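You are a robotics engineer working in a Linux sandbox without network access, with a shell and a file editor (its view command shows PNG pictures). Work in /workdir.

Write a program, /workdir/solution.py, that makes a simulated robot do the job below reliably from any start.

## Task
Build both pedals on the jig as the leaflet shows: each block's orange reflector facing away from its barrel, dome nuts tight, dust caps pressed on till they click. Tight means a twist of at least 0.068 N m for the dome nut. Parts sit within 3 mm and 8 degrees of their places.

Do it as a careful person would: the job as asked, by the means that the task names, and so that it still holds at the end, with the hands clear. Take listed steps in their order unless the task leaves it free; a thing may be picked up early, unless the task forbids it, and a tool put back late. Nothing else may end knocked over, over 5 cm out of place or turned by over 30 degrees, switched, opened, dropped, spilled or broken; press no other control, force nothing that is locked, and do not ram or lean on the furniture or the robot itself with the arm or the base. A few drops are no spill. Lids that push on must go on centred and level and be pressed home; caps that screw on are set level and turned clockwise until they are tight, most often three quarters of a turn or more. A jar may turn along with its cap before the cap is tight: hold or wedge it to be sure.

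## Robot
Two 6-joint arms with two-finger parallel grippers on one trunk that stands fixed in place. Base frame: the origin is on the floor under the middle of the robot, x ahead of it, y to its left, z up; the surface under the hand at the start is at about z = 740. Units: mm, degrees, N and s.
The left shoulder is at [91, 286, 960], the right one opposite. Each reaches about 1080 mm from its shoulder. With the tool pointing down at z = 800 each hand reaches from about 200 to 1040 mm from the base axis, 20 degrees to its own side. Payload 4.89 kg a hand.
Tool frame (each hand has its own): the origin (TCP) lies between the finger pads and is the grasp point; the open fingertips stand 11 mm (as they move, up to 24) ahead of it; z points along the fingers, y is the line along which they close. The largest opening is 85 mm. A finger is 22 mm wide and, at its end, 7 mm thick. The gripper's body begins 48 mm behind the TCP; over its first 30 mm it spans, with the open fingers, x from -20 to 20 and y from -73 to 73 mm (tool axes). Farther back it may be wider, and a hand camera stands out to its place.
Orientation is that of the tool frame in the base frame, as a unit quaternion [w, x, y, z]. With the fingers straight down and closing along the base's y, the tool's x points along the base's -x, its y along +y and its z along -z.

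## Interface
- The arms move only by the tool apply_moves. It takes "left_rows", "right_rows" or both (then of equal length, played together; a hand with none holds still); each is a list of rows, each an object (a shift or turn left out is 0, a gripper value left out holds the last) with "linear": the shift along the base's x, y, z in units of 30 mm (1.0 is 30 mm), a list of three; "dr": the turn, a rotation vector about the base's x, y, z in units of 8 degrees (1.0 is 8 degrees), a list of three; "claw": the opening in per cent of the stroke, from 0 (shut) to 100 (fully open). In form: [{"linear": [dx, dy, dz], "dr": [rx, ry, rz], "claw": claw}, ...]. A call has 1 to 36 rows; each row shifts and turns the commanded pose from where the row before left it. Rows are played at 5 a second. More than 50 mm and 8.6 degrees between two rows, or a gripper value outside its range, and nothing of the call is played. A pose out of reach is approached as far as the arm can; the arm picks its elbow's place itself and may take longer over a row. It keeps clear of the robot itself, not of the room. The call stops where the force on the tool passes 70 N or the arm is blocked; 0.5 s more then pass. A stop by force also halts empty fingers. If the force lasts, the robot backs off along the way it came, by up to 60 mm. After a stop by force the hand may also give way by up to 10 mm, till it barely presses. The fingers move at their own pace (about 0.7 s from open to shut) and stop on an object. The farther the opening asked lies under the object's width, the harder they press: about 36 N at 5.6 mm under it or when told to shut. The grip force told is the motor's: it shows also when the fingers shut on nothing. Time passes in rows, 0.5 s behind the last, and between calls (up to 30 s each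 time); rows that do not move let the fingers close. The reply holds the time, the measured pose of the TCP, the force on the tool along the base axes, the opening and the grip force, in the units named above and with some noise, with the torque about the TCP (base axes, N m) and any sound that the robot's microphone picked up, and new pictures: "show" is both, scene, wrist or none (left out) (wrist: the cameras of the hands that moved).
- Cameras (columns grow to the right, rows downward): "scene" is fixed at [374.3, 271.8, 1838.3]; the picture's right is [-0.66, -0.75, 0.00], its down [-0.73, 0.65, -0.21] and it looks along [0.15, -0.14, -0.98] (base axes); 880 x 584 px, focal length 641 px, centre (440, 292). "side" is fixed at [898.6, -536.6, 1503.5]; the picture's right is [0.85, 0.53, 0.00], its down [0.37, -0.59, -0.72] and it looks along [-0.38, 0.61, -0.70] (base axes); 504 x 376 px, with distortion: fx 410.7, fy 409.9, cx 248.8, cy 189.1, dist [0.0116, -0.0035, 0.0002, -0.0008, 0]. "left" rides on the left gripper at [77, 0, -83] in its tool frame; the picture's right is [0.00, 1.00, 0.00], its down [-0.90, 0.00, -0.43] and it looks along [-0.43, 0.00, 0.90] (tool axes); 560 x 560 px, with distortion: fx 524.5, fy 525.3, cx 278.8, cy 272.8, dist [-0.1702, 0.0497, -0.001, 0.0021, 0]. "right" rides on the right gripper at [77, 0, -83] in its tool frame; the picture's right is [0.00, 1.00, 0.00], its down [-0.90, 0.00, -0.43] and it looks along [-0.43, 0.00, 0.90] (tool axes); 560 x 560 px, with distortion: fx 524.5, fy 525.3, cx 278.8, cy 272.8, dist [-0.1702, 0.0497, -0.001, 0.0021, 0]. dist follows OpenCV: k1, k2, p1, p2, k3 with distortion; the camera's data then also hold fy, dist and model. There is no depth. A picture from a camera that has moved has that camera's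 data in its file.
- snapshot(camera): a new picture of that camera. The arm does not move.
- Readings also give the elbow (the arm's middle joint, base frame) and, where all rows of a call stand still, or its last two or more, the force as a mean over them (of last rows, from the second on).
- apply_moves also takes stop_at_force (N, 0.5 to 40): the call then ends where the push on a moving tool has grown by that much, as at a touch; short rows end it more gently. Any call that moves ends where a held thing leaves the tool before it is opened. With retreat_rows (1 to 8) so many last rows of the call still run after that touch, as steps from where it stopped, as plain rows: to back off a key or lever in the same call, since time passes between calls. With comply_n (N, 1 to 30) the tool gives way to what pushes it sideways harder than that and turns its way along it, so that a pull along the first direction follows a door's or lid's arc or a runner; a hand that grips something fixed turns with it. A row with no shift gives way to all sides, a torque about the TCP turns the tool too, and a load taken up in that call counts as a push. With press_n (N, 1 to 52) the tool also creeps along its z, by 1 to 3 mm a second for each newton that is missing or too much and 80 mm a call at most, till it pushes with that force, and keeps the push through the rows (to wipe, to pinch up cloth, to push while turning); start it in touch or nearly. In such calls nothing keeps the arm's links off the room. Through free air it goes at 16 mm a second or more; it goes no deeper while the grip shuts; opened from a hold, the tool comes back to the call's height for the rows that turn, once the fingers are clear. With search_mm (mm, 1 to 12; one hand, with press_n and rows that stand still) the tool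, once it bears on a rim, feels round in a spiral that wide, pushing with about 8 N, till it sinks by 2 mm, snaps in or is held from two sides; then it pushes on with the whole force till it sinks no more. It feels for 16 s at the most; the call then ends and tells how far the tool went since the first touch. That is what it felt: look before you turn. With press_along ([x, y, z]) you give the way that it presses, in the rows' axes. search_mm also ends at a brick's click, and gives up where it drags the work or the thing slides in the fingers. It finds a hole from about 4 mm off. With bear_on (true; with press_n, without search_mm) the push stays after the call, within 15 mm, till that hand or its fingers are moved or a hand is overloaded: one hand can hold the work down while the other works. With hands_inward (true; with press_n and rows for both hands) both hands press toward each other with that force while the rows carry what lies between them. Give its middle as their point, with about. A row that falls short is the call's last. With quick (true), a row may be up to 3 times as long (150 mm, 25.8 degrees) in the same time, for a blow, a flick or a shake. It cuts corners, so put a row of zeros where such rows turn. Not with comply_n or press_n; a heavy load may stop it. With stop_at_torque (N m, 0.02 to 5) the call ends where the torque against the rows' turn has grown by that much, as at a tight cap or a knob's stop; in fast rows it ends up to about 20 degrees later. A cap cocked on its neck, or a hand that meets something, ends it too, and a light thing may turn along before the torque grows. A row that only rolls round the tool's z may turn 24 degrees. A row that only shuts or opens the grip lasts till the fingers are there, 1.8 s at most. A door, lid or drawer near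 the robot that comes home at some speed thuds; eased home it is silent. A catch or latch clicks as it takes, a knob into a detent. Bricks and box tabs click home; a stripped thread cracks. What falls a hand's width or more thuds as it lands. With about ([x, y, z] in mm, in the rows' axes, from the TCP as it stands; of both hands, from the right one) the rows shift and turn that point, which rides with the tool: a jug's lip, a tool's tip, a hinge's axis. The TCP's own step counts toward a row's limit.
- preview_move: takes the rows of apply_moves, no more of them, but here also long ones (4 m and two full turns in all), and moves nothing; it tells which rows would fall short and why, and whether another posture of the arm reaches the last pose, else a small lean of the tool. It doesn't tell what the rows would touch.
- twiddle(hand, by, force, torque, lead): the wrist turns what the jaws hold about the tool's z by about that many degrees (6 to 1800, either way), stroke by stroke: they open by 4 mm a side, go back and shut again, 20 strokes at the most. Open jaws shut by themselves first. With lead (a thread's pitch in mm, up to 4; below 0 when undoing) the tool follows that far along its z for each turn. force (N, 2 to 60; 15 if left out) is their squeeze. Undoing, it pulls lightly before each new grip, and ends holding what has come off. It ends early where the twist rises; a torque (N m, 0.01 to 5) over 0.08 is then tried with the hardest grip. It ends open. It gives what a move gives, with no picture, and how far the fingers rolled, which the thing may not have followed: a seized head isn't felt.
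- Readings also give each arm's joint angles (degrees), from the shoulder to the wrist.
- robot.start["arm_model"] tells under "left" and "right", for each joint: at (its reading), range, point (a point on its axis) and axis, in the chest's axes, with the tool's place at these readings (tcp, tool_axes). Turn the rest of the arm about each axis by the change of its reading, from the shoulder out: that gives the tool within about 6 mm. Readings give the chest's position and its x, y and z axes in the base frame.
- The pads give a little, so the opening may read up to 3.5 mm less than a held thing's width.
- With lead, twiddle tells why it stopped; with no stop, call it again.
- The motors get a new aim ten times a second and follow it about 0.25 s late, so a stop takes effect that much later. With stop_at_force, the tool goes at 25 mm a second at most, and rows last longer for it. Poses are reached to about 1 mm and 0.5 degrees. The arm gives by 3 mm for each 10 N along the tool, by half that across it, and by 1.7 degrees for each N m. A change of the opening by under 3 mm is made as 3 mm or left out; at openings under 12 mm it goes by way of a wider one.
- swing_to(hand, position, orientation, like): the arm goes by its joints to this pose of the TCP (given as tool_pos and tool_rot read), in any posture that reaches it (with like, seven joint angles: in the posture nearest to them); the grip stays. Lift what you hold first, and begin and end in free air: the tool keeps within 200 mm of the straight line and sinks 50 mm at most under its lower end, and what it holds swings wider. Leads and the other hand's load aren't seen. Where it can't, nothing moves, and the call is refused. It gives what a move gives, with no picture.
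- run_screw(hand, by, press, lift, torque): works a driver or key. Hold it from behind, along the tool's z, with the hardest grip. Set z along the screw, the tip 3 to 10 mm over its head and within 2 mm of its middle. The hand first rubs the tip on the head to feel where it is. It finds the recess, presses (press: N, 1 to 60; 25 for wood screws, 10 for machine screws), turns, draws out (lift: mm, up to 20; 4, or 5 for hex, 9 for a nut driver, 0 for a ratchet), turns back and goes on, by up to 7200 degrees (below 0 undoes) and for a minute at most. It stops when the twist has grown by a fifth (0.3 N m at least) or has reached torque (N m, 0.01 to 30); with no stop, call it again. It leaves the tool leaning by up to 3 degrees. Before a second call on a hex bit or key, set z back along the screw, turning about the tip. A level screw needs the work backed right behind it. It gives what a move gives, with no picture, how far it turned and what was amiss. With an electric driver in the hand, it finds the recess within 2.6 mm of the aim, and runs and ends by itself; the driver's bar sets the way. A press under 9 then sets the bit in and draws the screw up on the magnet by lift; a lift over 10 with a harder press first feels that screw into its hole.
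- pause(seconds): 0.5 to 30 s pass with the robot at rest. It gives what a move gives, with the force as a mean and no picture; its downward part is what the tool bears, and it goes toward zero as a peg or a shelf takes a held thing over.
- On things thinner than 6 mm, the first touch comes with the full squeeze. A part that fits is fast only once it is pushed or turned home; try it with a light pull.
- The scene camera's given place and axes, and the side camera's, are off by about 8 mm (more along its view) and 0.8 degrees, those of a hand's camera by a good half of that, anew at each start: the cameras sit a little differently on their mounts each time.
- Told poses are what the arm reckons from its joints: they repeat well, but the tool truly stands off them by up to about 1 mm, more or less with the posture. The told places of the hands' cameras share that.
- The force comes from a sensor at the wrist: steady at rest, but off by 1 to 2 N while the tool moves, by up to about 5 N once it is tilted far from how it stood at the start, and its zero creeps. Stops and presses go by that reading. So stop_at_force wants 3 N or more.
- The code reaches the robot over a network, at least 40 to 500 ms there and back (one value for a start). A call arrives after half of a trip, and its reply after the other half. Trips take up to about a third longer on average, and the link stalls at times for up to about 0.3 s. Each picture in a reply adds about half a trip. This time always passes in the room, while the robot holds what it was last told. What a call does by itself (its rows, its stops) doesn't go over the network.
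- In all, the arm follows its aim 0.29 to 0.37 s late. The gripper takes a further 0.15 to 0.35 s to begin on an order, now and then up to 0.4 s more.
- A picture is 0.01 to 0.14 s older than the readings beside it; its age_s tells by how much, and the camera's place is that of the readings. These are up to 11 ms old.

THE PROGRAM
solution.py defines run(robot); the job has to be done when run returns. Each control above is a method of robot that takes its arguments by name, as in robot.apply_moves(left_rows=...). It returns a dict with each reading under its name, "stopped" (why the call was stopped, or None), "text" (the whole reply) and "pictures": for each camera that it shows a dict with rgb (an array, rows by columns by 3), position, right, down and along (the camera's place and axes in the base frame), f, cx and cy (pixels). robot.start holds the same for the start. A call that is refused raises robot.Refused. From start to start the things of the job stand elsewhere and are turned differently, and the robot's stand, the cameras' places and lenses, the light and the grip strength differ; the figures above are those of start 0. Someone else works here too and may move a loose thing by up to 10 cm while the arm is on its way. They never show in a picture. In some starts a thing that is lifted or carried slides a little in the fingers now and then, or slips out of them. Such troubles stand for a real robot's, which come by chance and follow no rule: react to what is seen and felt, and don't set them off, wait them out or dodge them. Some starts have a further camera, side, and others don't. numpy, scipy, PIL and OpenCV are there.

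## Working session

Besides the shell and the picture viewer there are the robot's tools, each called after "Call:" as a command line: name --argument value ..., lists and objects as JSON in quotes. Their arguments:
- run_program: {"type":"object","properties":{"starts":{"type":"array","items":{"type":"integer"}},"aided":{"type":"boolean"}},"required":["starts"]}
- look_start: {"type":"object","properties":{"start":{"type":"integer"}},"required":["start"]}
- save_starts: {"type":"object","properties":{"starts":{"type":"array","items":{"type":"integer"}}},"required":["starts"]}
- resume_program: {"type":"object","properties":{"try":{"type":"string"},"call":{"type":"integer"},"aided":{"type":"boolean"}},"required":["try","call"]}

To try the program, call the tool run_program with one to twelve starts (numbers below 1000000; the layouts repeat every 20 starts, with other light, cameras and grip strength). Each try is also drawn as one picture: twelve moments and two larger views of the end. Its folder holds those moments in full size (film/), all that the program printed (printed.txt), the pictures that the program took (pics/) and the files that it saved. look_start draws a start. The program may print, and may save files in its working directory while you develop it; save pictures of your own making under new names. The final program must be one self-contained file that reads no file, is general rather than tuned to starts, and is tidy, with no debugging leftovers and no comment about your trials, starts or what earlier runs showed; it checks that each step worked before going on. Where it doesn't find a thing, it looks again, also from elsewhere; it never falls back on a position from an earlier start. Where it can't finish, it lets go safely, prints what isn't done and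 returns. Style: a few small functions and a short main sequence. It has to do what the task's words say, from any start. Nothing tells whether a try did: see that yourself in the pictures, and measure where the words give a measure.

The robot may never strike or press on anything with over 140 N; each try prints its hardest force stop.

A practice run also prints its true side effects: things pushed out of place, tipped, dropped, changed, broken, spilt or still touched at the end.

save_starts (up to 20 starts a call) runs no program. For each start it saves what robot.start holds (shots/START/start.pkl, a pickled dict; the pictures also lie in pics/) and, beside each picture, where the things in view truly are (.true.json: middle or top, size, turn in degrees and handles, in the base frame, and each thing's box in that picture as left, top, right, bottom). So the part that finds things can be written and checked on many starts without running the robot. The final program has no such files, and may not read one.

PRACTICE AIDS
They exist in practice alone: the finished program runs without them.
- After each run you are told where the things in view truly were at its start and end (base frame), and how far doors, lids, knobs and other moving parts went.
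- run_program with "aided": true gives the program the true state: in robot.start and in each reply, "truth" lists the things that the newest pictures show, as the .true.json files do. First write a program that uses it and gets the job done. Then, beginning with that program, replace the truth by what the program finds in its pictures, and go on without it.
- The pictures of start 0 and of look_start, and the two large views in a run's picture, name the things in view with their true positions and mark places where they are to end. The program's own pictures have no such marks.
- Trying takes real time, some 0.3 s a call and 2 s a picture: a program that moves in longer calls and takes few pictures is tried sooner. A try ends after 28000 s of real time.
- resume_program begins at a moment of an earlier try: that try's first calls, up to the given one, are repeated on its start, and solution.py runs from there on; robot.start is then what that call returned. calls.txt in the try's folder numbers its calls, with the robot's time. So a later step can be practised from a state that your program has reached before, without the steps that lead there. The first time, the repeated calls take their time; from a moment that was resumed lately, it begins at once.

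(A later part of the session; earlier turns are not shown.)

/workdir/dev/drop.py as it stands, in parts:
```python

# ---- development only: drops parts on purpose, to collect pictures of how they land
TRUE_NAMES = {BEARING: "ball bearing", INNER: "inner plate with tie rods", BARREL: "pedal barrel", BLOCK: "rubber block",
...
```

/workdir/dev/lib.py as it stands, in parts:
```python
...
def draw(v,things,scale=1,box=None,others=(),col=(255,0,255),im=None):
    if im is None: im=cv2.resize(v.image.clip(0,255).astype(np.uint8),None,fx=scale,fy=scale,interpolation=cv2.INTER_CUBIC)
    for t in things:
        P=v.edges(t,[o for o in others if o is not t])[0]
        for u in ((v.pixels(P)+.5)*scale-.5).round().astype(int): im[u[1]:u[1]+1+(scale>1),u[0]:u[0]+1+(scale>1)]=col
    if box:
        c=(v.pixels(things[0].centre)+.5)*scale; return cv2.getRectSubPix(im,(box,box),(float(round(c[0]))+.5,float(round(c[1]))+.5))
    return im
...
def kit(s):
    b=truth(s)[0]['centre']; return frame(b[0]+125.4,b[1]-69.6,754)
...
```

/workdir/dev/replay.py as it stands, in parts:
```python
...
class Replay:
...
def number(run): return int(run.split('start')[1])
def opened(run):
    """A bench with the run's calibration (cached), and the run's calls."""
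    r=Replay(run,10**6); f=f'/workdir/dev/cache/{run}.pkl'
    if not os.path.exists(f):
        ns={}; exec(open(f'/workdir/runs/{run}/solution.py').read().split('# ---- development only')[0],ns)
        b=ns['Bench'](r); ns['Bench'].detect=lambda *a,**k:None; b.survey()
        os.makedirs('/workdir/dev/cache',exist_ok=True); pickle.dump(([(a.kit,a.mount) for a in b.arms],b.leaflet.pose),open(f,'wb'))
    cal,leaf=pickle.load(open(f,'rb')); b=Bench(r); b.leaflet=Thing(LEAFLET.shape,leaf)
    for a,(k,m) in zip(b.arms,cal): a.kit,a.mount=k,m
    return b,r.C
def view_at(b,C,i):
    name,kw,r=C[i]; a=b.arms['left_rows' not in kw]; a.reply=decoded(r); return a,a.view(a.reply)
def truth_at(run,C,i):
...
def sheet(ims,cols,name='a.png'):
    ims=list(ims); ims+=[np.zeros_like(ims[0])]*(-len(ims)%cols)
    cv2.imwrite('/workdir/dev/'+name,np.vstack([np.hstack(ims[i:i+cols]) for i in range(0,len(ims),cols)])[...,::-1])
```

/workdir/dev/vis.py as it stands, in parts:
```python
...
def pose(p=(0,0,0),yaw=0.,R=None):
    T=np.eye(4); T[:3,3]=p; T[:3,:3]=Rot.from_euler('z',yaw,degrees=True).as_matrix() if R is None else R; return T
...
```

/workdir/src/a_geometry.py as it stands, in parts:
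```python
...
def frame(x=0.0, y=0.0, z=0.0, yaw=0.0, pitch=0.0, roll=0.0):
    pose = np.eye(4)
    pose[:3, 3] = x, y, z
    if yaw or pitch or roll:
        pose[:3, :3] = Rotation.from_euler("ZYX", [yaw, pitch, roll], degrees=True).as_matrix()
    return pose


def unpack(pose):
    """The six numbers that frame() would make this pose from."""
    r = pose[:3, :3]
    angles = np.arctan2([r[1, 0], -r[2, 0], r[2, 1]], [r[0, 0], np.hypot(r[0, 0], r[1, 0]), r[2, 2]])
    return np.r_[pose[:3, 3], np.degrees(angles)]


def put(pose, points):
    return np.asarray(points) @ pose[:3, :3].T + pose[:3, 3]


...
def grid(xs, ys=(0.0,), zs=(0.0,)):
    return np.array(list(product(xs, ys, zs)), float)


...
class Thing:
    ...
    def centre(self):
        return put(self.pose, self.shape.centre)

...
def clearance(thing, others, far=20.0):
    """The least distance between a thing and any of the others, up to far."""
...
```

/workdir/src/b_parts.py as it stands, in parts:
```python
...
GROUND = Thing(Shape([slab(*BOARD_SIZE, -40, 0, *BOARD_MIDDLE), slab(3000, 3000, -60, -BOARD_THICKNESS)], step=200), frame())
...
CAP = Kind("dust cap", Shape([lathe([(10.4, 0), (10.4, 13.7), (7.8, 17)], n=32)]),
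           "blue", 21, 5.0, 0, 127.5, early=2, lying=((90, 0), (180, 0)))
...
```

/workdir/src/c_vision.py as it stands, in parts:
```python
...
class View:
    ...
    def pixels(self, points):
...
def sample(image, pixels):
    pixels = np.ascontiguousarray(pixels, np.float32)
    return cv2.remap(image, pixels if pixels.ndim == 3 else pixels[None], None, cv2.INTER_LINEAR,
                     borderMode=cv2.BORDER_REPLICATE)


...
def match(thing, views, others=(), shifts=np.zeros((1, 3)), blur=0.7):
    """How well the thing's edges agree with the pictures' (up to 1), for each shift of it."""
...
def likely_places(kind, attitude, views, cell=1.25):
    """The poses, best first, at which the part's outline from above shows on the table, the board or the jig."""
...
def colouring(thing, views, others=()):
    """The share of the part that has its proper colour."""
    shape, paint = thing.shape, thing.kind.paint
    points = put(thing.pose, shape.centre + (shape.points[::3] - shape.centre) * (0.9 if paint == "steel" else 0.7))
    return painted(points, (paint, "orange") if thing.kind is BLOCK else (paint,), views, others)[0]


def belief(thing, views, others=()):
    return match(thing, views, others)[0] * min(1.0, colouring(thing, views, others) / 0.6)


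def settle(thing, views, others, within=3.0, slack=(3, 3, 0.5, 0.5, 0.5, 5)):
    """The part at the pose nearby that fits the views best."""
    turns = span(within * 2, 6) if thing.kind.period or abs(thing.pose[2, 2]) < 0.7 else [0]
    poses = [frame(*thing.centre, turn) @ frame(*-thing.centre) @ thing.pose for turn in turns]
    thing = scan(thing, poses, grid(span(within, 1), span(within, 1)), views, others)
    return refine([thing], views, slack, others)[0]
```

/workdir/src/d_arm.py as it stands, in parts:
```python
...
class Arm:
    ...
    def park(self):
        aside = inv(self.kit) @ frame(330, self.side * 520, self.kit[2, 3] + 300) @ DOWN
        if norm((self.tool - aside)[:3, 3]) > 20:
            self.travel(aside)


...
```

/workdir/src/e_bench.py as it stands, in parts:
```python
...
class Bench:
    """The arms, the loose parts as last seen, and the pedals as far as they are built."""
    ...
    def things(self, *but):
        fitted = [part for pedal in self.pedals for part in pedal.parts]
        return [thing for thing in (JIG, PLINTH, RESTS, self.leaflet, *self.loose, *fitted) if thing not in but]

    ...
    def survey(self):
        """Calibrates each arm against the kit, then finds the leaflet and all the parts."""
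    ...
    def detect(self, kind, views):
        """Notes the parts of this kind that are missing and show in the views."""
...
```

Call:
run_program --starts '[40,41,42,43,44,45,46,47,48,49,50,51]' --aided true

```text
start 40: the program ran to its end; ended at 824 s after 333 calls; force stops 0; side effects: pedal plate1 was dropped, not set down; pedal barrel0 was dropped, not set down; pedal cage0 was dropped, not set down; pedal block1 was dropped, not set down; picture: runs/012_start40/film.png
truly, at the start (base frame, mm): ball bearing middle [556.0, 214.0, 764.0], turned -90.0 degrees; inner plate with tie rods middle [761.0, 374.0, 806.0], turned -90.0 degrees; pedal barrel middle [780.0, 241.0, 790.0], turned -111.0 degrees; outer plate middle [601.0, 369.0, 764.0], turned -90.0 degrees; rubber block middle [681.0, 344.0, 790.0], turned 180.0 degrees; rubber block middle [804.0, 512.0, 790.0], turned -106.0 degrees; ball bearing middle [556.0, 74.0, 764.0], turned -90.0 degrees; inner plate with tie rods middle [761.0, -86.0, 806.0], turned -90.0 degrees; pedal barrel middle [636.0, -280.0, 776.0], turned -47.0 degrees; outer plate middle [601.0, -81.0, 764.0], turned -90.0 degrees; rubber block middle [755.0, 50.0, 790.0], turned -59.0 degrees; rubber block middle [601.0, -182.0, 790.0], turned 48.0 degrees; dome nut middle [531.0, 344.0, 768.0], turned -90.0 degrees; dome nut middle [531.0, 404.0, 768.0], turned -90.0 degrees; dust cap middle [612.0, 514.0, 763.0], turned -109.0 degrees; dome nut middle [531.0, -56.0, 768.0], turned -90.0 degrees
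truly, at the end (base frame, mm): ball bearing middle [574.0, 214.0, 761.0], turned -89.0 degrees; inner plate with tie rods middle [749.0, 336.0, 805.0], turned -92.0 degrees; pedal barrel middle [819.0, 251.0, 779.0], turned -96.0 degrees; outer plate middle [601.0, 369.0, 764.0], turned -90.0 degrees; rubber block middle [681.0, 344.0, 790.0], turned -180.0 degrees; rubber block middle [804.0, 512.0, 790.0], turned -106.0 degrees; ball bearing middle [556.0, 74.0, 764.0], turned -90.0 degrees; inner plate with tie rods middle [761.0, -86.0, 806.0], turned -90.0 degrees; pedal barrel middle [636.0, -280.0, 776.0], turned -47.0 degrees; outer plate middle [625.0, -40.0, 761.0], turned -89.0 degrees; rubber block middle [755.0, 50.0, 790.0], turned -59.0 degrees; rubber block middle [635.0, -218.0, 766.0], turned 43.0 degrees; dome nut middle [558.0, 358.0, 759.0], turned -34.0 degrees; dome nut middle [458.0, 322.0, 745.0], turned 167.0 degrees; dust cap middle [630.0, 444.0, 763.0], turned -104.0 degrees; dome nut middle [531.0, -57.0, 768.0], turned -69.0 degrees

start 41: the program ran to its end; ended at 854 s after 315 calls; force stops 0; side effects: pedal block0 was dropped, not set down; pedal barrel1 was dropped, not set down; pedal plate0 was dropped, not set down; pedal cage1 was dropped, not set down; picture: runs/012_start41/film.png
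truly, at the start (base frame, mm): ball bearing middle [656.0, 114.0, 764.0], turned -90.0 degrees; inner plate with tie rods middle [861.0, 274.0, 806.0], turned -90.0 degrees; pedal barrel middle [698.0, 369.0, 790.0], turned 84.0 degrees; outer plate middle [701.0, 269.0, 764.0], turned -90.0 degrees; rubber block middle [855.0, 51.0, 790.0], turned -59.0 degrees; rubber block middle [888.0, 500.0, 753.0], turned 39.0 degrees; ball bearing middle [656.0, -26.0, 764.0], turned -90.0 degrees; inner plate with tie rods middle [861.0, -186.0, 806.0], turned -90.0 degrees; pedal barrel middle [795.0, -258.0, 790.0], turned 178.0 degrees; outer plate middle [701.0, -181.0, 764.0], turned -90.0 degrees; rubber block middle [781.0, -156.0, 790.0], turned 180.0 degrees; rubber block middle [772.0, -310.0, 790.0], turned -65.0 degrees; dome nut middle [631.0, 244.0, 768.0], turned -90.0 degrees; dome nut middle [631.0, 304.0, 768.0], turned -90.0 degrees; dust cap middle [763.0, 278.0, 763.0], turned 101.0 degrees; dome nut middle [631.0, -156.0, 768.0], turned -90.0 degrees
truly, at the end (base frame, mm): ball bearing middle [656.0, 114.0, 764.0], turned -90.0 degrees; inner plate with tie rods middle [861.0, 274.0, 806.0], turned -90.0 degrees; pedal barrel middle [698.0, 369.0, 790.0], turned 84.0 degrees; outer plate middle [695.0, 222.0, 756.0], turned -169.0 degrees; rubber block middle [864.0, 8.0, 766.0], turned 24.0 degrees; rubber block middle [888.0, 500.0, 753.0], turned 39.0 degrees; ball bearing middle [657.0, -26.0, 764.0], turned -75.0 degrees; inner plate with tie rods middle [875.0, -133.0, 764.0], turned -135.0 degrees; pedal barrel middle [803.0, -141.0, 765.0], turned 41.0 degrees; outer plate middle [701.0, -181.0, 764.0], turned -90.0 degrees; rubber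 block middle [781.0, -157.0, 790.0], turned -176.0 degrees; rubber block middle [772.0, -310.0, 790.0], turned -65.0 degrees; dome nut middle [653.0, 264.0, 759.0], turned 137.0 degrees; dome nut middle [719.0, 193.0, 760.0], turned -159.0 degrees; dust cap middle [769.0, 216.0, 763.0], turned 101.0 degrees; dome nut middle [660.0, -160.0, 759.0], turned -117.0 degrees

start 42: the program ran to its end; ended at 799 s after 310 calls; force stops 0; side effects: none; picture: runs/012_start42/film.png
truly, at the start (base frame, mm): ball bearing middle [656.0, 114.0, 764.0], turned -90.0 degrees; inner plate with tie rods middle [861.0, 274.0, 806.0], turned -90.0 degrees; pedal barrel middle [872.0, 447.0, 790.0], turned 143.0 degrees; outer plate middle [701.0, 269.0, 764.0], turned -90.0 degrees; rubber block middle [870.0, 181.0, 790.0], turned -166.0 degrees; rubber block middle [781.0, 309.0, 790.0], turned 90.0 degrees; ball bearing middle [656.0, -26.0, 764.0], turned -90.0 degrees; inner plate with tie rods middle [861.0, -186.0, 806.0], turned -90.0 degrees; pedal barrel middle [727.0, -228.0, 790.0], turned 174.0 degrees; outer plate middle [701.0, -181.0, 764.0], turned -90.0 degrees; rubber block middle [852.0, -67.0, 790.0], turned -146.0 degrees; rubber block middle [781.0, -221.0, 790.0], turned -90.0 degrees; dome nut middle [631.0, 244.0, 768.0], turned -90.0 degrees; dome nut middle [631.0, 304.0, 768.0], turned -90.0 degrees; dust cap middle [816.0, 445.0, 763.0], turned -37.0 degrees; dome nut middle [631.0, -156.0, 768.0], turned -90.0 degrees
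truly, at the end (base frame, mm): ball bearing middle [656.0, 114.0, 764.0], turned -90.0 degrees; inner plate with tie rods middle [861.0, 274.0, 806.0], turned -90.0 degrees; pedal barrel middle [872.0, 447.0, 790.0], turned 143.0 degrees; outer plate middle [701.0, 269.0, 764.0], turned -90.0 degrees; rubber block middle [870.0, 181.0, 790.0], turned -166.0 degrees; rubber block middle [781.0, 309.0, 790.0], turned 90.0 degrees; ball bearing middle [655.0, -26.0, 764.0], turned -72.0 degrees; inner plate with tie rods middle [861.0, -186.0, 806.0], turned -90.0 degrees; pedal barrel middle [762.0, -193.0, 765.0], turned 133.0 degrees; outer plate middle [671.0, -185.0, 763.0], turned -72.0 degrees; rubber block middle [894.0, -39.0, 766.0], turned 123.0 degrees; rubber block middle [781.0, -221.0, 790.0], turned -90.0 degrees; dome nut middle [631.0, 244.0, 768.0], turned -90.0 degrees; dome nut middle [661.0, 314.0, 759.0], turned 151.0 degrees; dust cap middle [814.0, 444.0, 763.0], turned -26.0 degrees; dome nut middle [639.0, -148.0, 760.0], turned 61.0 degrees

start 43: the program ran to its end; ended at 725 s after 312 calls; force stops 0; side effects: none; picture: runs/012_start43/film.png
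truly, at the start (base frame, mm): ball bearing middle [556.0, 114.0, 764.0], turned -90.0 degrees; inner plate with tie rods middle [761.0, 274.0, 806.0], turned -90.0 degrees; pedal barrel middle [601.0, 415.0, 790.0], turned -110.0 degrees; outer plate middle [601.0, 269.0, 764.0], turned -90.0 degrees; rubber block middle [681.0, 244.0, 790.0], turned -180.0 degrees; rubber block middle [850.0, 409.0, 752.0], turned -101.0 degrees; ball bearing middle [556.0, -26.0, 764.0], turned -90.0 degrees; inner plate with tie rods middle [761.0, -186.0, 806.0], turned -90.0 degrees; pedal barrel middle [657.0, -358.0, 790.0], turned 161.0 degrees; outer plate middle [601.0, -181.0, 764.0], turned -90.0 degrees; rubber block middle [751.0, -57.0, 790.0], turned -134.0 degrees; rubber block middle [776.0, -398.0, 776.0], turned -167.0 degrees; dome nut middle [531.0, 244.0, 768.0], turned -90.0 degrees; dome nut middle [531.0, 304.0, 768.0], turned -90.0 degrees; dust cap middle [795.0, 315.0, 763.0], turned 113.0 degrees; dome nut middle [531.0, -156.0, 768.0], turned -90.0 degrees
truly, at the end (base frame, mm): ball bearing middle [584.0, 116.0, 757.0], turned -109.0 degrees; inner plate with tie rods middle [726.0, 261.0, 793.0], turned 149.0 degrees; pedal barrel middle [601.0, 415.0, 790.0], turned -103.0 degrees; outer plate middle [606.0, 269.0, 775.0], turned -90.0 degrees; rubber block middle [678.0, 244.0, 791.0], turned -178.0 degrees; rubber block middle [850.0, 409.0, 752.0], turned -101.0 degrees; ball bearing middle [556.0, -26.0, 764.0], turned -90.0 degrees; inner plate with tie rods middle [761.0, -186.0, 806.0], turned -90.0 degrees; pedal barrel middle [657.0, -358.0, 790.0], turned 161.0 degrees; outer plate middle [601.0, -181.0, 764.0], turned -90.0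 degrees; rubber block middle [751.0, -57.0, 790.0], turned -134.0 degrees; rubber block middle [776.0, -398.0, 776.0], turned -167.0 degrees; dome nut middle [573.0, 218.0, 760.0], turned -154.0 degrees; dome nut middle [531.0, 304.0, 768.0], turned -90.0 degrees; dust cap middle [794.0, 314.0, 763.0], turned 104.0 degrees; dome nut middle [531.0, -157.0, 768.0], turned -72.0 degrees

start 44: the program ran to its end; ended at 752 s after 316 calls; force stops 0; side effects: none; picture: runs/012_start44/film.png
truly, at the start (base frame, mm): ball bearing middle [506.0, 114.0, 764.0], turned -90.0 degrees; inner plate with tie rods middle [711.0, 274.0, 806.0], turned -90.0 degrees; pedal barrel middle [720.0, 451.0, 790.0], turned 17.0 degrees; outer plate middle [551.0, 269.0, 764.0], turned -90.0 degrees; rubber block middle [599.0, 229.0, 790.0], turned -95.0 degrees; rubber block middle [642.0, 298.0, 790.0], turned -37.0 degrees; ball bearing middle [506.0, -26.0, 764.0], turned -90.0 degrees; inner plate with tie rods middle [711.0, -186.0, 806.0], turned -90.0 degrees; pedal barrel middle [711.0, -323.0, 790.0], turned 165.0 degrees; outer plate middle [551.0, -181.0, 764.0], turned -90.0 degrees; rubber block middle [631.0, -156.0, 790.0], turned -180.0 degrees; rubber block middle [564.0, -358.0, 790.0], turned 152.0 degrees; dome nut middle [481.0, 244.0, 768.0], turned -90.0 degrees; dome nut middle [481.0, 304.0, 768.0], turned -90.0 degrees; dust cap middle [594.0, 429.0, 763.0], turned 135.0 degrees; dome nut middle [481.0, -156.0, 768.0], turned -90.0 degrees
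truly, at the end (base frame, mm): ball bearing middle [506.0, 114.0, 764.0], turned -90.0 degrees; inner plate with tie rods middle [710.0, 275.0, 806.0], turned -90.0 degrees; pedal barrel middle [720.0, 451.0, 790.0], turned 17.0 degrees; outer plate middle [551.0, 269.0, 764.0], turned -90.0 degrees; rubber block middle [599.0, 229.0, 790.0], turned -95.0 degrees; rubber block middle [658.0, 308.0, 766.0], turned -43.0 degrees; ball bearing middle [505.0, -26.0, 764.0], turned -109.0 degrees; inner plate with tie rods middle [711.0, -186.0, 806.0], turned -90.0 degrees; pedal barrel middle [629.0, -200.0, 765.0], turned 110.0 degrees; outer plate middle [549.0, -180.0, 764.0], turned -91.0 degrees; rubber block middle [631.0, -156.0, 790.0], turned -180.0 degrees; rubber block middle [564.0, -358.0, 790.0], turned 152.0 degrees; dome nut middle [490.0, 233.0, 760.0], turned -127.0 degrees; dome nut middle [545.0, 205.0, 759.0], turned -113.0 degrees; dust cap middle [594.0, 428.0, 763.0], turned 149.0 degrees; dome nut middle [481.0, -156.0, 768.0], turned -90.0 degrees

start 45: the program ran to its end; ended at 776 s after 321 calls; force stops 0; side effects: none; picture: runs/012_start45/film.png
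truly, at the start (base frame, mm): ball bearing middle [606.0, 164.0, 764.0], turned -90.0 degrees; inner plate with tie rods middle [811.0, 324.0, 806.0], turned -90.0 degrees; pedal barrel middle [881.0, 465.0, 776.0], turned -121.0 degrees; outer plate middle [651.0, 319.0, 764.0], turned -90.0 degrees; rubber block middle [794.0, 259.0, 790.0], turned -118.0 degrees; rubber block middle [803.0, 498.0, 790.0], turned 117.0 degrees; ball bearing middle [606.0, 24.0, 764.0], turned -90.0 degrees; inner plate with tie rods middle [811.0, -136.0, 806.0], turned -90.0 degrees; pedal barrel middle [657.0, -196.0, 790.0], turned -26.0 degrees; outer plate middle [651.0, -131.0, 764.0], turned -90.0 degrees; rubber block middle [731.0, -106.0, 790.0], turned -180.0 degrees; rubber block middle [756.0, -218.0, 790.0], turned -59.0 degrees; dome nut middle [581.0, 294.0, 768.0], turned -90.0 degrees; dome nut middle [581.0, 354.0, 768.0], turned -90.0 degrees; dust cap middle [665.0, 444.0, 763.0], turned 29.0 degrees; dome nut middle [581.0, -106.0, 768.0], turned -90.0 degrees
truly, at the end (base frame, mm): ball bearing middle [606.0, 164.0, 764.0], turned -90.0 degrees; inner plate with tie rods middle [858.0, 304.0, 762.0], turned -119.0 degrees; pedal barrel middle [881.0, 465.0, 776.0], turned -121.0 degrees; outer plate middle [666.0, 292.0, 763.0], turned -118.0 degrees; rubber block middle [753.0, 98.0, 798.0], turned -165.0 degrees; rubber block middle [803.0, 498.0, 790.0], turned 117.0 degrees; ball bearing middle [633.0, 24.0, 757.0], turned -113.0 degrees; inner plate with tie rods middle [811.0, -136.0, 806.0], turned -90.0 degrees; pedal barrel middle [687.0, -157.0, 765.0], turned -36.0 degrees; outer plate middle [651.0, -131.0, 764.0], turned -90.0 degrees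; rubber block middle [731.0, -106.0, 790.0], turned 180.0 degrees; rubber block middle [756.0, -218.0, 790.0], turned -59.0 degrees; dome nut middle [639.0, 248.0, 759.0], turned -39.0 degrees; dome nut middle [609.0, 364.0, 759.0], turned -113.0 degrees; dust cap middle [715.0, 282.0, 763.0], turned -50.0 degrees; dome nut middle [680.0, -22.0, 760.0], turned 72.0 degrees

start 46: the program did not end by itself; ended at 115 s after 56 calls; force stops 0; side effects: none; picture: runs/012_start46/film.png
truly, at the start (base frame, mm): ball bearing middle [656.0, 114.0, 764.0], turned -90.0 degrees; inner plate with tie rods middle [861.0, 274.0, 806.0], turned -90.0 degrees; pedal barrel middle [862.0, 444.0, 790.0], turned 113.0 degrees; outer plate middle [701.0, 269.0, 764.0], turned -90.0 degrees; rubber block middle [781.0, 244.0, 790.0], turned 180.0 degrees; rubber block middle [786.0, 502.0, 752.0], turned 175.0 degrees; ball bearing middle [656.0, -26.0, 764.0], turned -90.0 degrees; inner plate with tie rods middle [861.0, -186.0, 806.0], turned -90.0 degrees; pedal barrel middle [839.0, -392.0, 776.0], turned 31.0 degrees; outer plate middle [701.0, -181.0, 764.0], turned -90.0 degrees; rubber block middle [856.0, 126.0, 790.0], turned -173.0 degrees; rubber block middle [729.0, -382.0, 776.0], turned -71.0 degrees; dome nut middle [631.0, 244.0, 768.0], turned -90.0 degrees; dome nut middle [631.0, 304.0, 768.0], turned -90.0 degrees; dust cap middle [787.0, 362.0, 763.0], turned 159.0 degrees; dome nut middle [631.0, -156.0, 768.0], turned -90.0 degrees
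truly, at the end (base frame, mm): ball bearing middle [656.0, 114.0, 764.0], turned -90.0 degrees; inner plate with tie rods middle [861.0, 274.0, 806.0], turned -90.0 degrees; pedal barrel middle [862.0, 444.0, 790.0], turned 113.0 degrees; outer plate middle [701.0, 269.0, 764.0], turned -90.0 degrees; rubber block middle [781.0, 244.0, 790.0], turned 180.0 degrees; rubber block middle [786.0, 502.0, 752.0], turned 175.0 degrees; ball bearing middle [656.0, -26.0, 764.0], turned -90.0 degrees; inner plate with tie rods middle [861.0, -186.0, 806.0], turned -90.0 degrees; pedal barrel middle [839.0, -392.0, 776.0], turned 31.0 degrees; outer plate middle [701.0, -181.0, 764.0], turned -90.0 degrees; rubber block middle [856.0, 126.0, 790.0], turned -173.0 degrees; rubber block middle [729.0, -382.0, 776.0], turned -71.0 degrees; dome nut middle [631.0, 244.0, 768.0], turned -90.0 degrees; dome nut middle [631.0, 304.0, 768.0], turned -90.0 degrees; dust cap middle [787.0, 362.0, 763.0], turned 159.0 degrees; dome nut middle [631.0, -156.0, 768.0], turned -90.0 degrees

start 47: the program ran to its end; ended at 867 s after 328 calls; force stops 0; side effects: none; picture: runs/012_start47/film.png
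truly, at the start (base frame, mm): ball bearing middle [506.0, 214.0, 764.0], turned -90.0 degrees; inner plate with tie rods middle [711.0, 374.0, 806.0], turned -90.0 degrees; pedal barrel middle [575.0, 508.0, 790.0], turned -83.0 degrees; outer plate middle [551.0, 369.0, 764.0], turned -90.0 degrees; rubber block middle [631.0, 344.0, 790.0], turned -180.0 degrees; rubber block middle [755.0, 409.0, 790.0], turned 21.0 degrees; ball bearing middle [506.0, 74.0, 764.0], turned -90.0 degrees; inner plate with tie rods middle [711.0, -86.0, 806.0], turned -90.0 degrees; pedal barrel middle [642.0, -233.0, 790.0], turned -57.0 degrees; outer plate middle [551.0, -81.0, 764.0], turned -90.0 degrees; rubber block middle [631.0, -56.0, 790.0], turned -180.0 degrees; rubber block middle [660.0, -182.0, 790.0], turned 16.0 degrees; dome nut middle [481.0, 344.0, 768.0], turned -90.0 degrees; dome nut middle [481.0, 404.0, 768.0], turned -90.0 degrees; dust cap middle [689.0, 544.0, 763.0], turned -101.0 degrees; dome nut middle [481.0, -56.0, 768.0], turned -90.0 degrees
truly, at the end (base frame, mm): ball bearing middle [534.0, 215.0, 757.0], turned -114.0 degrees; inner plate with tie rods middle [711.0, 374.0, 806.0], turned -90.0 degrees; pedal barrel middle [575.0, 508.0, 790.0], turned -83.0 degrees; outer plate middle [579.0, 346.0, 761.0], turned -120.0 degrees; rubber block middle [631.0, 344.0, 790.0], turned -180.0 degrees; rubber block middle [755.0, 409.0, 790.0], turned 21.0 degrees; ball bearing middle [506.0, 74.0, 764.0], turned -90.0 degrees; inner plate with tie rods middle [710.0, -86.0, 806.0], turned -90.0 degrees; pedal barrel middle [642.0, -137.0, 790.0], turned -69.0 degrees; outer plate middle [551.0, -81.0, 764.0], turned -90.0 degrees; rubber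 block middle [631.0, -56.0, 790.0], turned -180.0 degrees; rubber block middle [677.0, -207.0, 766.0], turned 25.0 degrees; dome nut middle [522.0, 312.0, 759.0], turned -98.0 degrees; dome nut middle [481.0, 404.0, 768.0], turned -90.0 degrees; dust cap middle [673.0, 373.0, 763.0], turned 142.0 degrees; dome nut middle [541.0, -21.0, 760.0], turned -93.0 degrees

start 48: the program ran to its end; ended at 628 s after 275 calls; force stops 0; side effects: none; picture: runs/012_start48/film.png
truly, at the start (base frame, mm): ball bearing middle [656.0, 114.0, 764.0], turned -90.0 degrees; inner plate with tie rods middle [861.0, 274.0, 806.0], turned -90.0 degrees; pedal barrel middle [873.0, 440.0, 790.0], turned 94.0 degrees; outer plate middle [701.0, 269.0, 764.0], turned -90.0 degrees; rubber block middle [781.0, 244.0, 790.0], turned -180.0 degrees; rubber block middle [778.0, 439.0, 790.0], turned 22.0 degrees; ball bearing middle [656.0, -26.0, 764.0], turned -90.0 degrees; inner plate with tie rods middle [861.0, -186.0, 806.0], turned -90.0 degrees; pedal barrel middle [829.0, -265.0, 790.0], turned 37.0 degrees; outer plate middle [701.0, -181.0, 764.0], turned -90.0 degrees; rubber block middle [864.0, 40.0, 790.0], turned -21.0 degrees; rubber block middle [797.0, -391.0, 776.0], turned -141.0 degrees; dome nut middle [631.0, 244.0, 768.0], turned -90.0 degrees; dome nut middle [631.0, 304.0, 768.0], turned -90.0 degrees; dust cap middle [926.0, 419.0, 749.0], turned -55.0 degrees; dome nut middle [631.0, -156.0, 768.0], turned -90.0 degrees
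truly, at the end (base frame, mm): ball bearing middle [656.0, 115.0, 764.0], turned -100.0 degrees; inner plate with tie rods middle [864.0, 273.0, 806.0], turned -90.0 degrees; pedal barrel middle [873.0, 440.0, 790.0], turned 94.0 degrees; outer plate middle [701.0, 270.0, 764.0], turned -89.0 degrees; rubber block middle [781.0, 244.0, 790.0], turned -180.0 degrees; rubber block middle [877.0, 64.0, 766.0], turned 60.0 degrees; ball bearing middle [656.0, -26.0, 764.0], turned -90.0 degrees; inner plate with tie rods middle [861.0, -186.0, 806.0], turned -90.0 degrees; pedal barrel middle [830.0, -265.0, 790.0], turned 33.0 degrees; outer plate middle [701.0, -181.0, 764.0], turned -90.0 degrees; rubber block middle [863.0, 40.0, 790.0], turned -22.0 degrees; rubber block middle [797.0, -391.0, 776.0], turned -141.0 degrees; dome nut middle [666.0, 94.0, 759.0], turned -61.0 degrees; dome nut middle [631.0, 304.0, 768.0], turned -90.0 degrees; dust cap middle [926.0, 419.0, 749.0], turned -55.0 degrees; dome nut middle [631.0, -156.0, 768.0], turned -71.0 degrees
no way dust cap

start 49: the program ran to its end; ended at 618 s after 275 calls; force stops 0; side effects: none; picture: runs/012_start49/film.png
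truly, at the start (base frame, mm): ball bearing middle [606.0, 164.0, 764.0], turned -90.0 degrees; inner plate with tie rods middle [811.0, 324.0, 806.0], turned -90.0 degrees; pedal barrel middle [839.0, 491.0, 790.0], turned -91.0 degrees; outer plate middle [651.0, 319.0, 764.0], turned -90.0 degrees; rubber block middle [805.0, 111.0, 790.0], turned -9.0 degrees; rubber block middle [879.0, 353.0, 776.0], turned -125.0 degrees; ball bearing middle [606.0, 24.0, 764.0], turned -90.0 degrees; inner plate with tie rods middle [811.0, -136.0, 806.0], turned -90.0 degrees; pedal barrel middle [743.0, -239.0, 790.0], turned -132.0 degrees; outer plate middle [651.0, -131.0, 764.0], turned -90.0 degrees; rubber block middle [803.0, -31.0, 790.0], turned -76.0 degrees; rubber block middle [688.0, -227.0, 790.0], turned -104.0 degrees; dome nut middle [581.0, 294.0, 768.0], turned -90.0 degrees; dome nut middle [581.0, 354.0, 768.0], turned -90.0 degrees; dust cap middle [876.0, 403.0, 749.0], turned 34.0 degrees; dome nut middle [581.0, -106.0, 768.0], turned -90.0 degrees
truly, at the end (base frame, mm): ball bearing middle [606.0, 164.0, 764.0], turned -90.0 degrees; inner plate with tie rods middle [812.0, 325.0, 806.0], turned -90.0 degrees; pedal barrel middle [839.0, 491.0, 790.0], turned -91.0 degrees; outer plate middle [651.0, 319.0, 764.0], turned -90.0 degrees; rubber block middle [803.0, 60.0, 766.0], turned -3.0 degrees; rubber block middle [879.0, 353.0, 776.0], turned -125.0 degrees; ball bearing middle [664.0, 22.0, 762.0], turned -108.0 degrees; inner plate with tie rods middle [811.0, -136.0, 806.0], turned -90.0 degrees; pedal barrel middle [744.0, -239.0, 790.0], turned -129.0 degrees; outer plate middle [652.0, -131.0, 764.0], turned -91.0 degrees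; rubber block middle [803.0, -31.0, 790.0], turned -76.0 degrees; rubber block middle [688.0, -227.0, 790.0], turned -104.0 degrees; dome nut middle [608.0, 290.0, 759.0], turned -92.0 degrees; dome nut middle [654.0, 262.0, 759.0], turned 48.0 degrees; dust cap middle [876.0, 403.0, 749.0], turned 34.0 degrees; dome nut middle [581.0, -106.0, 768.0], turned -90.0 degrees
no way dust cap
no way dust cap

start 50: the program ran to its end; ended at 685 s after 298 calls; force stops 0; side effects: none; picture: runs/012_start50/film.png
truly, at the start (base frame, mm): ball bearing middle [556.0, 214.0, 764.0], turned -90.0 degrees; inner plate with tie rods middle [761.0, 374.0, 806.0], turned -90.0 degrees; pedal barrel middle [703.0, 476.0, 790.0], turned -82.0 degrees; outer plate middle [601.0, 369.0, 764.0], turned -90.0 degrees; rubber block middle [681.0, 344.0, 790.0], turned -180.0 degrees; rubber block middle [739.0, 547.0, 790.0], turned -27.0 degrees; ball bearing middle [556.0, 74.0, 764.0], turned -90.0 degrees; inner plate with tie rods middle [761.0, -86.0, 806.0], turned -90.0 degrees; pedal barrel middle [638.0, -106.0, 790.0], turned 70.0 degrees; outer plate middle [601.0, -81.0, 764.0], turned -90.0 degrees; rubber block middle [681.0, -56.0, 790.0], turned -180.0 degrees; rubber block middle [660.0, -294.0, 776.0], turned 11.0 degrees; dome nut middle [531.0, 344.0, 768.0], turned -90.0 degrees; dome nut middle [531.0, 404.0, 768.0], turned -90.0 degrees; dust cap middle [831.0, 503.0, 749.0], turned -178.0 degrees; dome nut middle [531.0, -56.0, 768.0], turned -90.0 degrees
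truly, at the end (base frame, mm): ball bearing middle [556.0, 214.0, 764.0], turned -90.0 degrees; inner plate with tie rods middle [761.0, 374.0, 806.0], turned -90.0 degrees; pedal barrel middle [703.0, 476.0, 790.0], turned -82.0 degrees; outer plate middle [601.0, 369.0, 764.0], turned -90.0 degrees; rubber block middle [681.0, 344.0, 790.0], turned -180.0 degrees; rubber block middle [739.0, 547.0, 790.0], turned -27.0 degrees; ball bearing middle [557.0, 74.0, 764.0], turned -109.0 degrees; inner plate with tie rods middle [761.0, -86.0, 806.0], turned -90.0 degrees; pedal barrel middle [638.0, -91.0, 790.0], turned 64.0 degrees; outer plate middle [601.0, -81.0, 764.0], turned -90.0 degrees; rubber block middle [695.0, -19.0, 781.0], turned 157.0 degrees; rubber block middle [660.0, -294.0, 776.0], turned 11.0 degrees; dome nut middle [612.0, 263.0, 760.0], turned -177.0 degrees; dome nut middle [531.0, 404.0, 768.0], turned -90.0 degrees; dust cap middle [791.0, 648.0, 722.0], turned -154.0 degrees; dome nut middle [530.0, -56.0, 768.0], turned -103.0 degrees

start 51: the program ran to its end; ended at 864 s after 309 calls; force stops 0; side effects: none; picture: runs/012_start51/film.png
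truly, at the start (base frame, mm): ball bearing middle [556.0, 64.0, 764.0], turned -90.0 degrees; inner plate with tie rods middle [761.0, 224.0, 806.0], turned -90.0 degrees; pedal barrel middle [829.0, 307.0, 776.0], turned 71.0 degrees; outer plate middle [601.0, 219.0, 764.0], turned -90.0 degrees; rubber block middle [744.0, 149.0, 790.0], turned -115.0 degrees; rubber block middle [838.0, 431.0, 752.0], turned 136.0 degrees; ball bearing middle [556.0, -76.0, 764.0], turned -90.0 degrees; inner plate with tie rods middle [761.0, -236.0, 806.0], turned -90.0 degrees; pedal barrel middle [732.0, -392.0, 790.0], turned -69.0 degrees; outer plate middle [601.0, -231.0, 764.0], turned -90.0 degrees; rubber block middle [681.0, -206.0, 790.0], turned -180.0 degrees; rubber block middle [611.0, -360.0, 790.0], turned -61.0 degrees; dome nut middle [531.0, 194.0, 768.0], turned -90.0 degrees; dome nut middle [531.0, 254.0, 768.0], turned -90.0 degrees; dust cap middle [677.0, 360.0, 763.0], turned -136.0 degrees; dome nut middle [531.0, -206.0, 768.0], turned -90.0 degrees
truly, at the end (base frame, mm): ball bearing middle [556.0, 64.0, 764.0], turned -90.0 degrees; inner plate with tie rods middle [656.0, 160.0, 776.0], turned -104.0 degrees; pedal barrel middle [848.0, 237.0, 751.0], turned 118.0 degrees; outer plate middle [601.0, 219.0, 764.0], turned -90.0 degrees; rubber block middle [744.0, 149.0, 790.0], turned -115.0 degrees; rubber block middle [838.0, 431.0, 752.0], turned 136.0 degrees; ball bearing middle [605.0, -78.0, 757.0], turned -72.0 degrees; inner plate with tie rods middle [761.0, -237.0, 806.0], turned -93.0 degrees; pedal barrel middle [732.0, -392.0, 790.0], turned -69.0 degrees; outer plate middle [602.0, -231.0, 764.0], turned -90.0 degrees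; rubber block middle [701.0, -187.0, 766.0], turned 25.0 degrees; rubber block middle [611.0, -360.0, 790.0], turned -61.0 degrees; dome nut middle [531.0, 194.0, 768.0], turned -90.0 degrees; dome nut middle [615.0, 95.0, 759.0], turned -155.0 degrees; dust cap middle [596.0, 315.0, 763.0], turned -138.0 degrees; dome nut middle [586.0, -152.0, 760.0], turned -59.0 degrees
```

```bash
cd /workdir; tail -5 runs/012_start46/printed.txt; for k in block barrel inner outer bearing cap nut; do echo "-- $k"; for s in 40 41 42 43 44 45 47 48 49 50 51; do grep -E "DROP.*$k" runs/012_start$s/log.txt | sed -E "s/ DROP [a-z ]+/$s: /; s/\. +/ /g; s/\.\]/]/; s/\[ +/[/; s/ [0-9]+\.[0-9]$//" | tr '\n' ';'; done; echo; done; grep -h TROUBLE runs/012*/log.txt | cut -c1-90 | sort | uniq -c
```

```text
-- block
40: 3 11 [-45 -362 11] 43.0 90;41: 5 9 [83 -36 12] 24.0 90;42: 3 11 [113 -83 12] 123.0 90;43: 4 16 [-1 200 37] -177.0 0;44: 5 11 [28 263 12] -43.0 90;45: 21 24 [22 4 43] -165.0 90;47: 5 14 [46 -351 12] 25.0 90;48: 17 19 [96 20 11] 60.0 90;49: 4 15 [72 -34 12] -3.0 90;50: 4 16 [16 -164 26] 160.0 67;51: 14 16 [20 -180 12] 25.0 90;
-- barrel
40: 2 7 [139 108 26] -96.0 64;41: 5 10 [22 -184 11] 44.0 90;42: 2 9 [-19 -237 11] 133.0 90;43: 4 11 [-80 371 37] -103.0 0;44: 7 11 [-1 -244 10] 110.0 90;45: 3 10 [-43 -251 11] -36.0 90;47: 6 11 [11 -281 36] -69.0 0;48: 1 10 [50 -309 37] 33.0 0;49: 2 10 [14 -333 36] -129.0 0;50: 5 9 [-42 -236 35] 64.0 0;51: 2 11 [167 244 -3] 118.0 90;
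-- inner
40: 5 8 [69 193 52] -92.0 10;41: 6 8 [94 -176 10] -135.0 94;42: 1 8 [80 230 53] -90.0 0;43: 6 8 [45 217 40] 148.0 94;44: 2 8 [80 230 52] -90.0 0;45: 1 8 [127 210 7] -119.0 105;47: 1 8 [79 -230 52] -90.0 0;48: 4 8 [83 229 51] -90.0 0;49: 2 8 [81 231 52] -90.0 0;50: 3 8 [81 -230 51] -90.0 0;51: 5 8 [-24 166 22] -104.0 98;
-- outer
40: 5 8 [-55 -184 6] -89.0 7;41: 6 8 [-85 178 2] -169.0 0;42: 4 8 [-110 -229 9] -72.0 163;43: 3 8 [-75 225 22] -90.0 90;44: 4 8 [-81 -224 9] -91.0 0;45: 7 28 [-65 198 8] -118.0 9;47: 12 28 [-52 201 6] -120.0 154;48: 1 8 [-80 226 9] -89.0 0;49: 2 8 [-79 -225 10] -91.0 0;51: 2 8 [-79 -225 10] -90.0 0;
-- bearing
40: 4 7 [-106 70 8] -89.0 20;41: 2 7 [-124 -70 10] -75.0 0;42: 3 7 [-126 -70 10] -72.0 0;43: 5 7 [-97 72 4] -109.0 0;44: 4 7 [-125 -70 9] -109.0 0;45: 5 7 [-98 -70 3] -113.0 0;47: 5 7 [-97 71 2] -114.0 0;48: 1 7 [-124 70 9] -100.0 0;49: 5 7 [-67 -72 8] -108.0 21;50: 3 7 [-124 -71 9] -109.0 0;51: 5 7 [-76 -72 3] -72.0 0;
-- cap
40: 8 10 [-30 -187 9] 165.0 90;40: 5 11 [-50 301 10] -104.0 0;41: 5 8 [-11 172 9] 101.0 0;42: 10 12 unseen;42: 4 12 [33 400 10] -26.0 0;43: 2 10 [113 269 10] 104.0 0;43: 2 12 unseen;44: 1 11 [-36 383 9] 149.0 0;44: 3 16 unseen;45: 8 11 [-16 188 8] -50.0 151;45: 7 16 unseen;47: 7 12 [42 228 8] 142.0 180;47: 3 12 [-64 -407 9] -74.0 0;50: 6 10 unseen;50: 3 12 [141 446 -31] -154.0 106;51: 2 16 [-86 321 9] -138.0 0;
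-- nut
40: 3 8 [-122 214 6] -34.0 90;40: 1 8 [-149 -201 13] -69.0 0;40: 13 16 [-222 178 -8] 167.0 90;41: 2 8 [-121 -204 5] -117.0 90;41: 10 16 [-61 149 6] -159.0 0;41: 4 16 [-127 220 5] 137.0 90;42: 10 15 unseen;42: 3 8 [-142 -192 6] 61.0 0;42: 5 17 [-120 270 6] 151.0 90;43: 3 8 [-150 -202 14] -72.0 0;43: 7 16 [-108 174 7] -154.0 0;43: 7 9 unseen;44: 6 9 unseen;44: 5 16 [-140 188 6] -127.0 0;44: 11 17 [-85 160 5] -113.0 90;45: 2 16 [-122 270 4] -113.0 90;45: 5 16 [-92 154 4] -39.0 90;45: 6 8 [-50 -116 6] 72.0 121;47: 5 8 [-90 -166 6] -93.0 0;47: 8 10 [-68 -128 5] 11.0 90;47: 8 16 [-109 168 4] -98.0 90;48: 2 9 [-149 -200 15] -71.0 0;48: 6 15 unseen;48: 14 16 [-115 50 4] -61.0 90;49: 11 17 [-77 168 5] 48.0 90;49: 6 9 unseen;49: 2 16 [-123 196 5] -92.0 90;50: 11 17 [-68 119 7] -177.0 0;50: 7 9 unseen;50: 2 8 [-150 -201 13] -103.0 0;51: 6 9 [-95 -146 6] -59.0 0;51: 10 16 [-65 101 5] -156.0 90;51: 5 16 unseen;
      2  TROUBLE the dust cap is not in the fingers
      1  TROUBLE the dust cap is not where it was
      1  TROUBLE the hand met something beside the outer plate
```

```bash
cd /workdir/dev && cat ../runs/012_start46/log.txt ../runs/012_start46/printed.txt | head; tail -3 ../runs/012_start46/calls.txt | cut -c1-200; ls -la ../runs/012_start46 | head -12; python - <<'E'
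from replay import *
import resource
r=Replay('012_start46',10**6); print(len(r.C), r.C[-1][2]['wall']-r.C[0][2]['wall'])
b=Bench(r)
try:
    for a in b.arms: a.park()
    r.snapshot(); t=time.time(); b.survey(); print(time.time()-t,[(p.kind.name,p.centre.round()) for p in b.loose][-6:])
except Done: print('Done at',r.i)
print(resource.getrusage(0).ru_maxrss/1e3,'MB')
E
```

```text
54 110.5 s apply_moves
55 113.5 s apply_moves
56 114.5 s apply_moves
total 14676
drwxr-xr-x  4 agent agent     4096 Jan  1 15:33 .
drwxr-xr-x 44 agent agent     4096 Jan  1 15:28 ..
-rw-r--r--  1 agent agent 13331926 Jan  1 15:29 calls.pkl
-rw-r--r--  1 agent agent     1225 Jan  1  1970 calls.txt
drwxr-xr-x  2 agent agent     4096 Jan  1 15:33 film
-rw-r--r--  1 agent agent  1611339 Jan  1  1970 film.png
-rw-r--r--  1 agent agent        0 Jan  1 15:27 log.txt
drwxr-xr-x  2 agent agent     4096 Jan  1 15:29 pics
-rw-r--r--  1 agent agent        0 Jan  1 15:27 printed.txt
-rw-r--r--  1 agent agent    57639 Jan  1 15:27 solution.py
57 129.2850043773651
18.22661805152893 [('block', array([ -0., 200.,  36.])), ('block', array([ -52., -426.,   22.])), ('block', array([75., 83., 36.])), ('block', array([  3., 457.,  -2.])), ('dust cap', array([  72., -302.,    8.])), ('dust cap', array([  6., 318.,   8.]))]
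512.092 MB
```

```bash
cd /workdir/dev && cat t8.py; cat > t18.py <<'E'
from replay import *
ims=[]
for run,pt in (('012_start43',(850,409,752)),('012_start48',(926,419,749)),('012_start49',(876,403,749))):
    r=Replay(run,10**6); b=Bench(r)
    for a in b.arms: a.park()
    r.snapshot(); b.survey(); pickle.dump(([(a.kit,a.mount) for a in b.arms],b.leaflet.pose),open(f'cache/{run}.pkl','wb'))
    p=put(inv(kit(number(run))),pt); part=min(b.loose,key=lambda t:norm(t.centre-p))
    print(run,'leaflet',unpack(b.leaflet.pose)[:2],part.kind.name,unpack(part.pose).round(),part.centre.round(),[(t.kind.name,t.centre.round()) for t in b.loose if 0<norm(t.centre-p)<130 and t is not part])
    best=None
    for i in range(r.i-45,r.i+1):
        if r.C[i][2].get('pictures') and 'left_rows' in r.C[i][1]:
            a,v=view_at(b,r.C,i); d=norm(v.pixels(part.centre)-280)
            if best is None or d<best[0]: best=d,v
    ims.append(cv2.resize(draw(best[1],[part,b.leaflet]),(480,480)))
sheet(ims,3)
E
python t18.py
```

```text
from lib import *
for s in map(int,sys.argv[1:]):
    st=Stub.__new__(Stub); st.start=pickle.load(open(f'../shots/{s}/start.pkl','rb'))
    t0=time.time(); b=Bench(st); print('start',s,unpack(kit(s))[:2],(unpack(b.arms[0].kit)-unpack(kit(s)))[[0,1,3]])
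    for a in b.arms: a.kit=kit(s)
    b.loose=true_things(s); o=[]
    for kind in STEPS:
        for pedal,offset in product(b.pedals,kind.offsets):
            place=pedal.place(kind,offset)
            parts=sorted([p for p in b.loose if p.kind is kind],key=lambda part: norm(part.centre-place[:3,3]))
            if parts:
              part=parts[0]
              for _ in range(2):
                turns = [0] if kind is BLOCK else np.arange(0, 360, 180 if kind.period == 180 else 30)
                way=plan(b,part,[raised(place @ frame(yaw=turn), kind.early) for turn in turns],(0,) if kind is NUT else (0,20,-20)) if abs(part.pose[2,2])>.7 else None
                relay=not way
                if relay: way=plan(b,part,[frame(-150,0,0,yaw) for yaw in range(0,360,30)])
                if not way: o.append(kind.name[:3]+' NONE!!!'); break
                ta,gi=way.start@way.grip,way.goal@way.grip; oth=[GROUND,*b.things(part)]
                o.append('%s%s %s %d/%d l%d o%d c%.0f/%.0f'%('RELAY ' if relay else '',kind.name[:3],way.arm.name[0],unpack(ta@DOWN)[3].round(),unpack(gi@DOWN)[3].round(),np.degrees(np.arccos(min(1,-gi[2,2]))).round(),way.opening-kind.width,clearance(hand_at(ta,way.opening),oth),clearance(hand_at(gi,kind.width+8),oth)))
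                if not relay: break
                part.pose=way.goal
              b.loose.remove(part)
            pedal.parts.append(Thing(kind.shape,place,kind))
    print('   ',' | '.join(o),round(time.time()-t0))
012_start43 leaflet [  4. -30.] block [204. 358.  -2. 157.  90. -12.] [168. 365.  -1.] [('dust cap', array([114., 271.,   8.]))]
012_start48 leaflet [ -4. -14.] barrel [ 92. 396.   0.  -0.  -0.  -0.] [ 92. 396.  36.] []
012_start49 leaflet [  0. -64.] block [148. 259. -14.  56.  -0.  -0.] [148. 259.  22.] [('inner plate', array([ 80., 230.,  52.])), ('barrel', array([108., 397.,  36.]))]
```

View /workdir/dev/a.png

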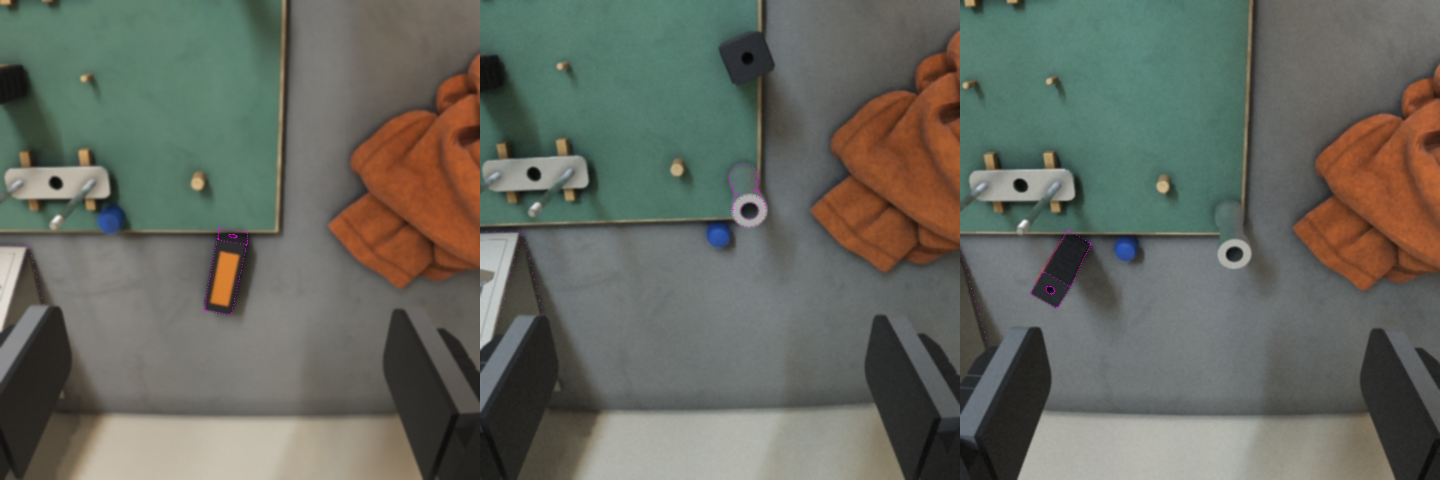

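```bash
cd /workdir/dev && cat > t19.py <<'E'
from replay import *
for run,pt in (('012_start48',(926,419,749)),('012_start49',(876,403,749))):
    b,C=opened(run); p=put(inv(kit(number(run))),pt)
    idx=[i for i in range(60) if C[i][2].get('pictures') and C[i][0]=='apply_moves']
    views=[view_at(b,C,i)[1] for i in idx[7:13]+idx[20:26]]
    L=likely_places(CAP,(0,0),views)
    print(run,p,[(k,L[k][:3,3].round()) for k in range(len(L)) if norm(L[k][:2,3]-p[:2])<20],len(L))
    t=settle(Thing(CAP.shape,frame(*p[:2],-14),CAP),views,[]); print(t.pose[:3,3],match(t,views),colouring(t,views),belief(t,views,b.things()),clearance(t,b.things()+[GROUND]))
    b.detect(CAP,views); print([(unpack(t.pose).round(),belief(t,views)) for t in b.loose])
    v=views[4]; 
    for z in (-14,): 
        xs=np.arange(200,340.); print(sample(v.image,v.pixels(grid(xs,[400],[z])))[0][::5].mean(1).round())
E
python t19.py
```

```text
012_start48 [144.6 374.6  -5. ] [(3, array([144., 374., -14.]))] 134
[144.57 374.89 -14.07] [0.51] 0.7893078209501561 0.5081460297725359 -0.07525944368196669
[(array([ -20., -288.,   -0.,   -0.,   -0.,    0.]), np.float64(0.8520516229420071)), (array([ -20., -289.,   17.,  180.,    0.,  180.]), np.float64(0.7329065272590836))]
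[125. 124. 126. 123. 124. 122. 123. 123. 121. 123. 121. 121. 119. 118. 119. 119. 120. 117. 120. 120. 119. 117. 116. 116. 115. 115. 112. 109.]
012_start49 [144.6 308.6  -5. ] [(3, array([144., 308., -14.]))] 123
[144.73 308.65 -14.12] [0.6] 0.9557295223547392 0.5994772285213773 -0.12784923455133068
[(array([  79., -361.,   -0.,   -0.,   -0.,    0.]), np.float64(0.7789801387098931)), (array([  78., -361.,   16.,  180.,    0., -180.]), np.float64(0.6440993202817384))]
[122. 122. 122. 122. 124. 118. 119. 119. 119. 121. 117. 120. 118. 116. 118. 118. 120. 115. 117. 117. 119. 119. 118. 118. 114. 116. 114. 111.]
```

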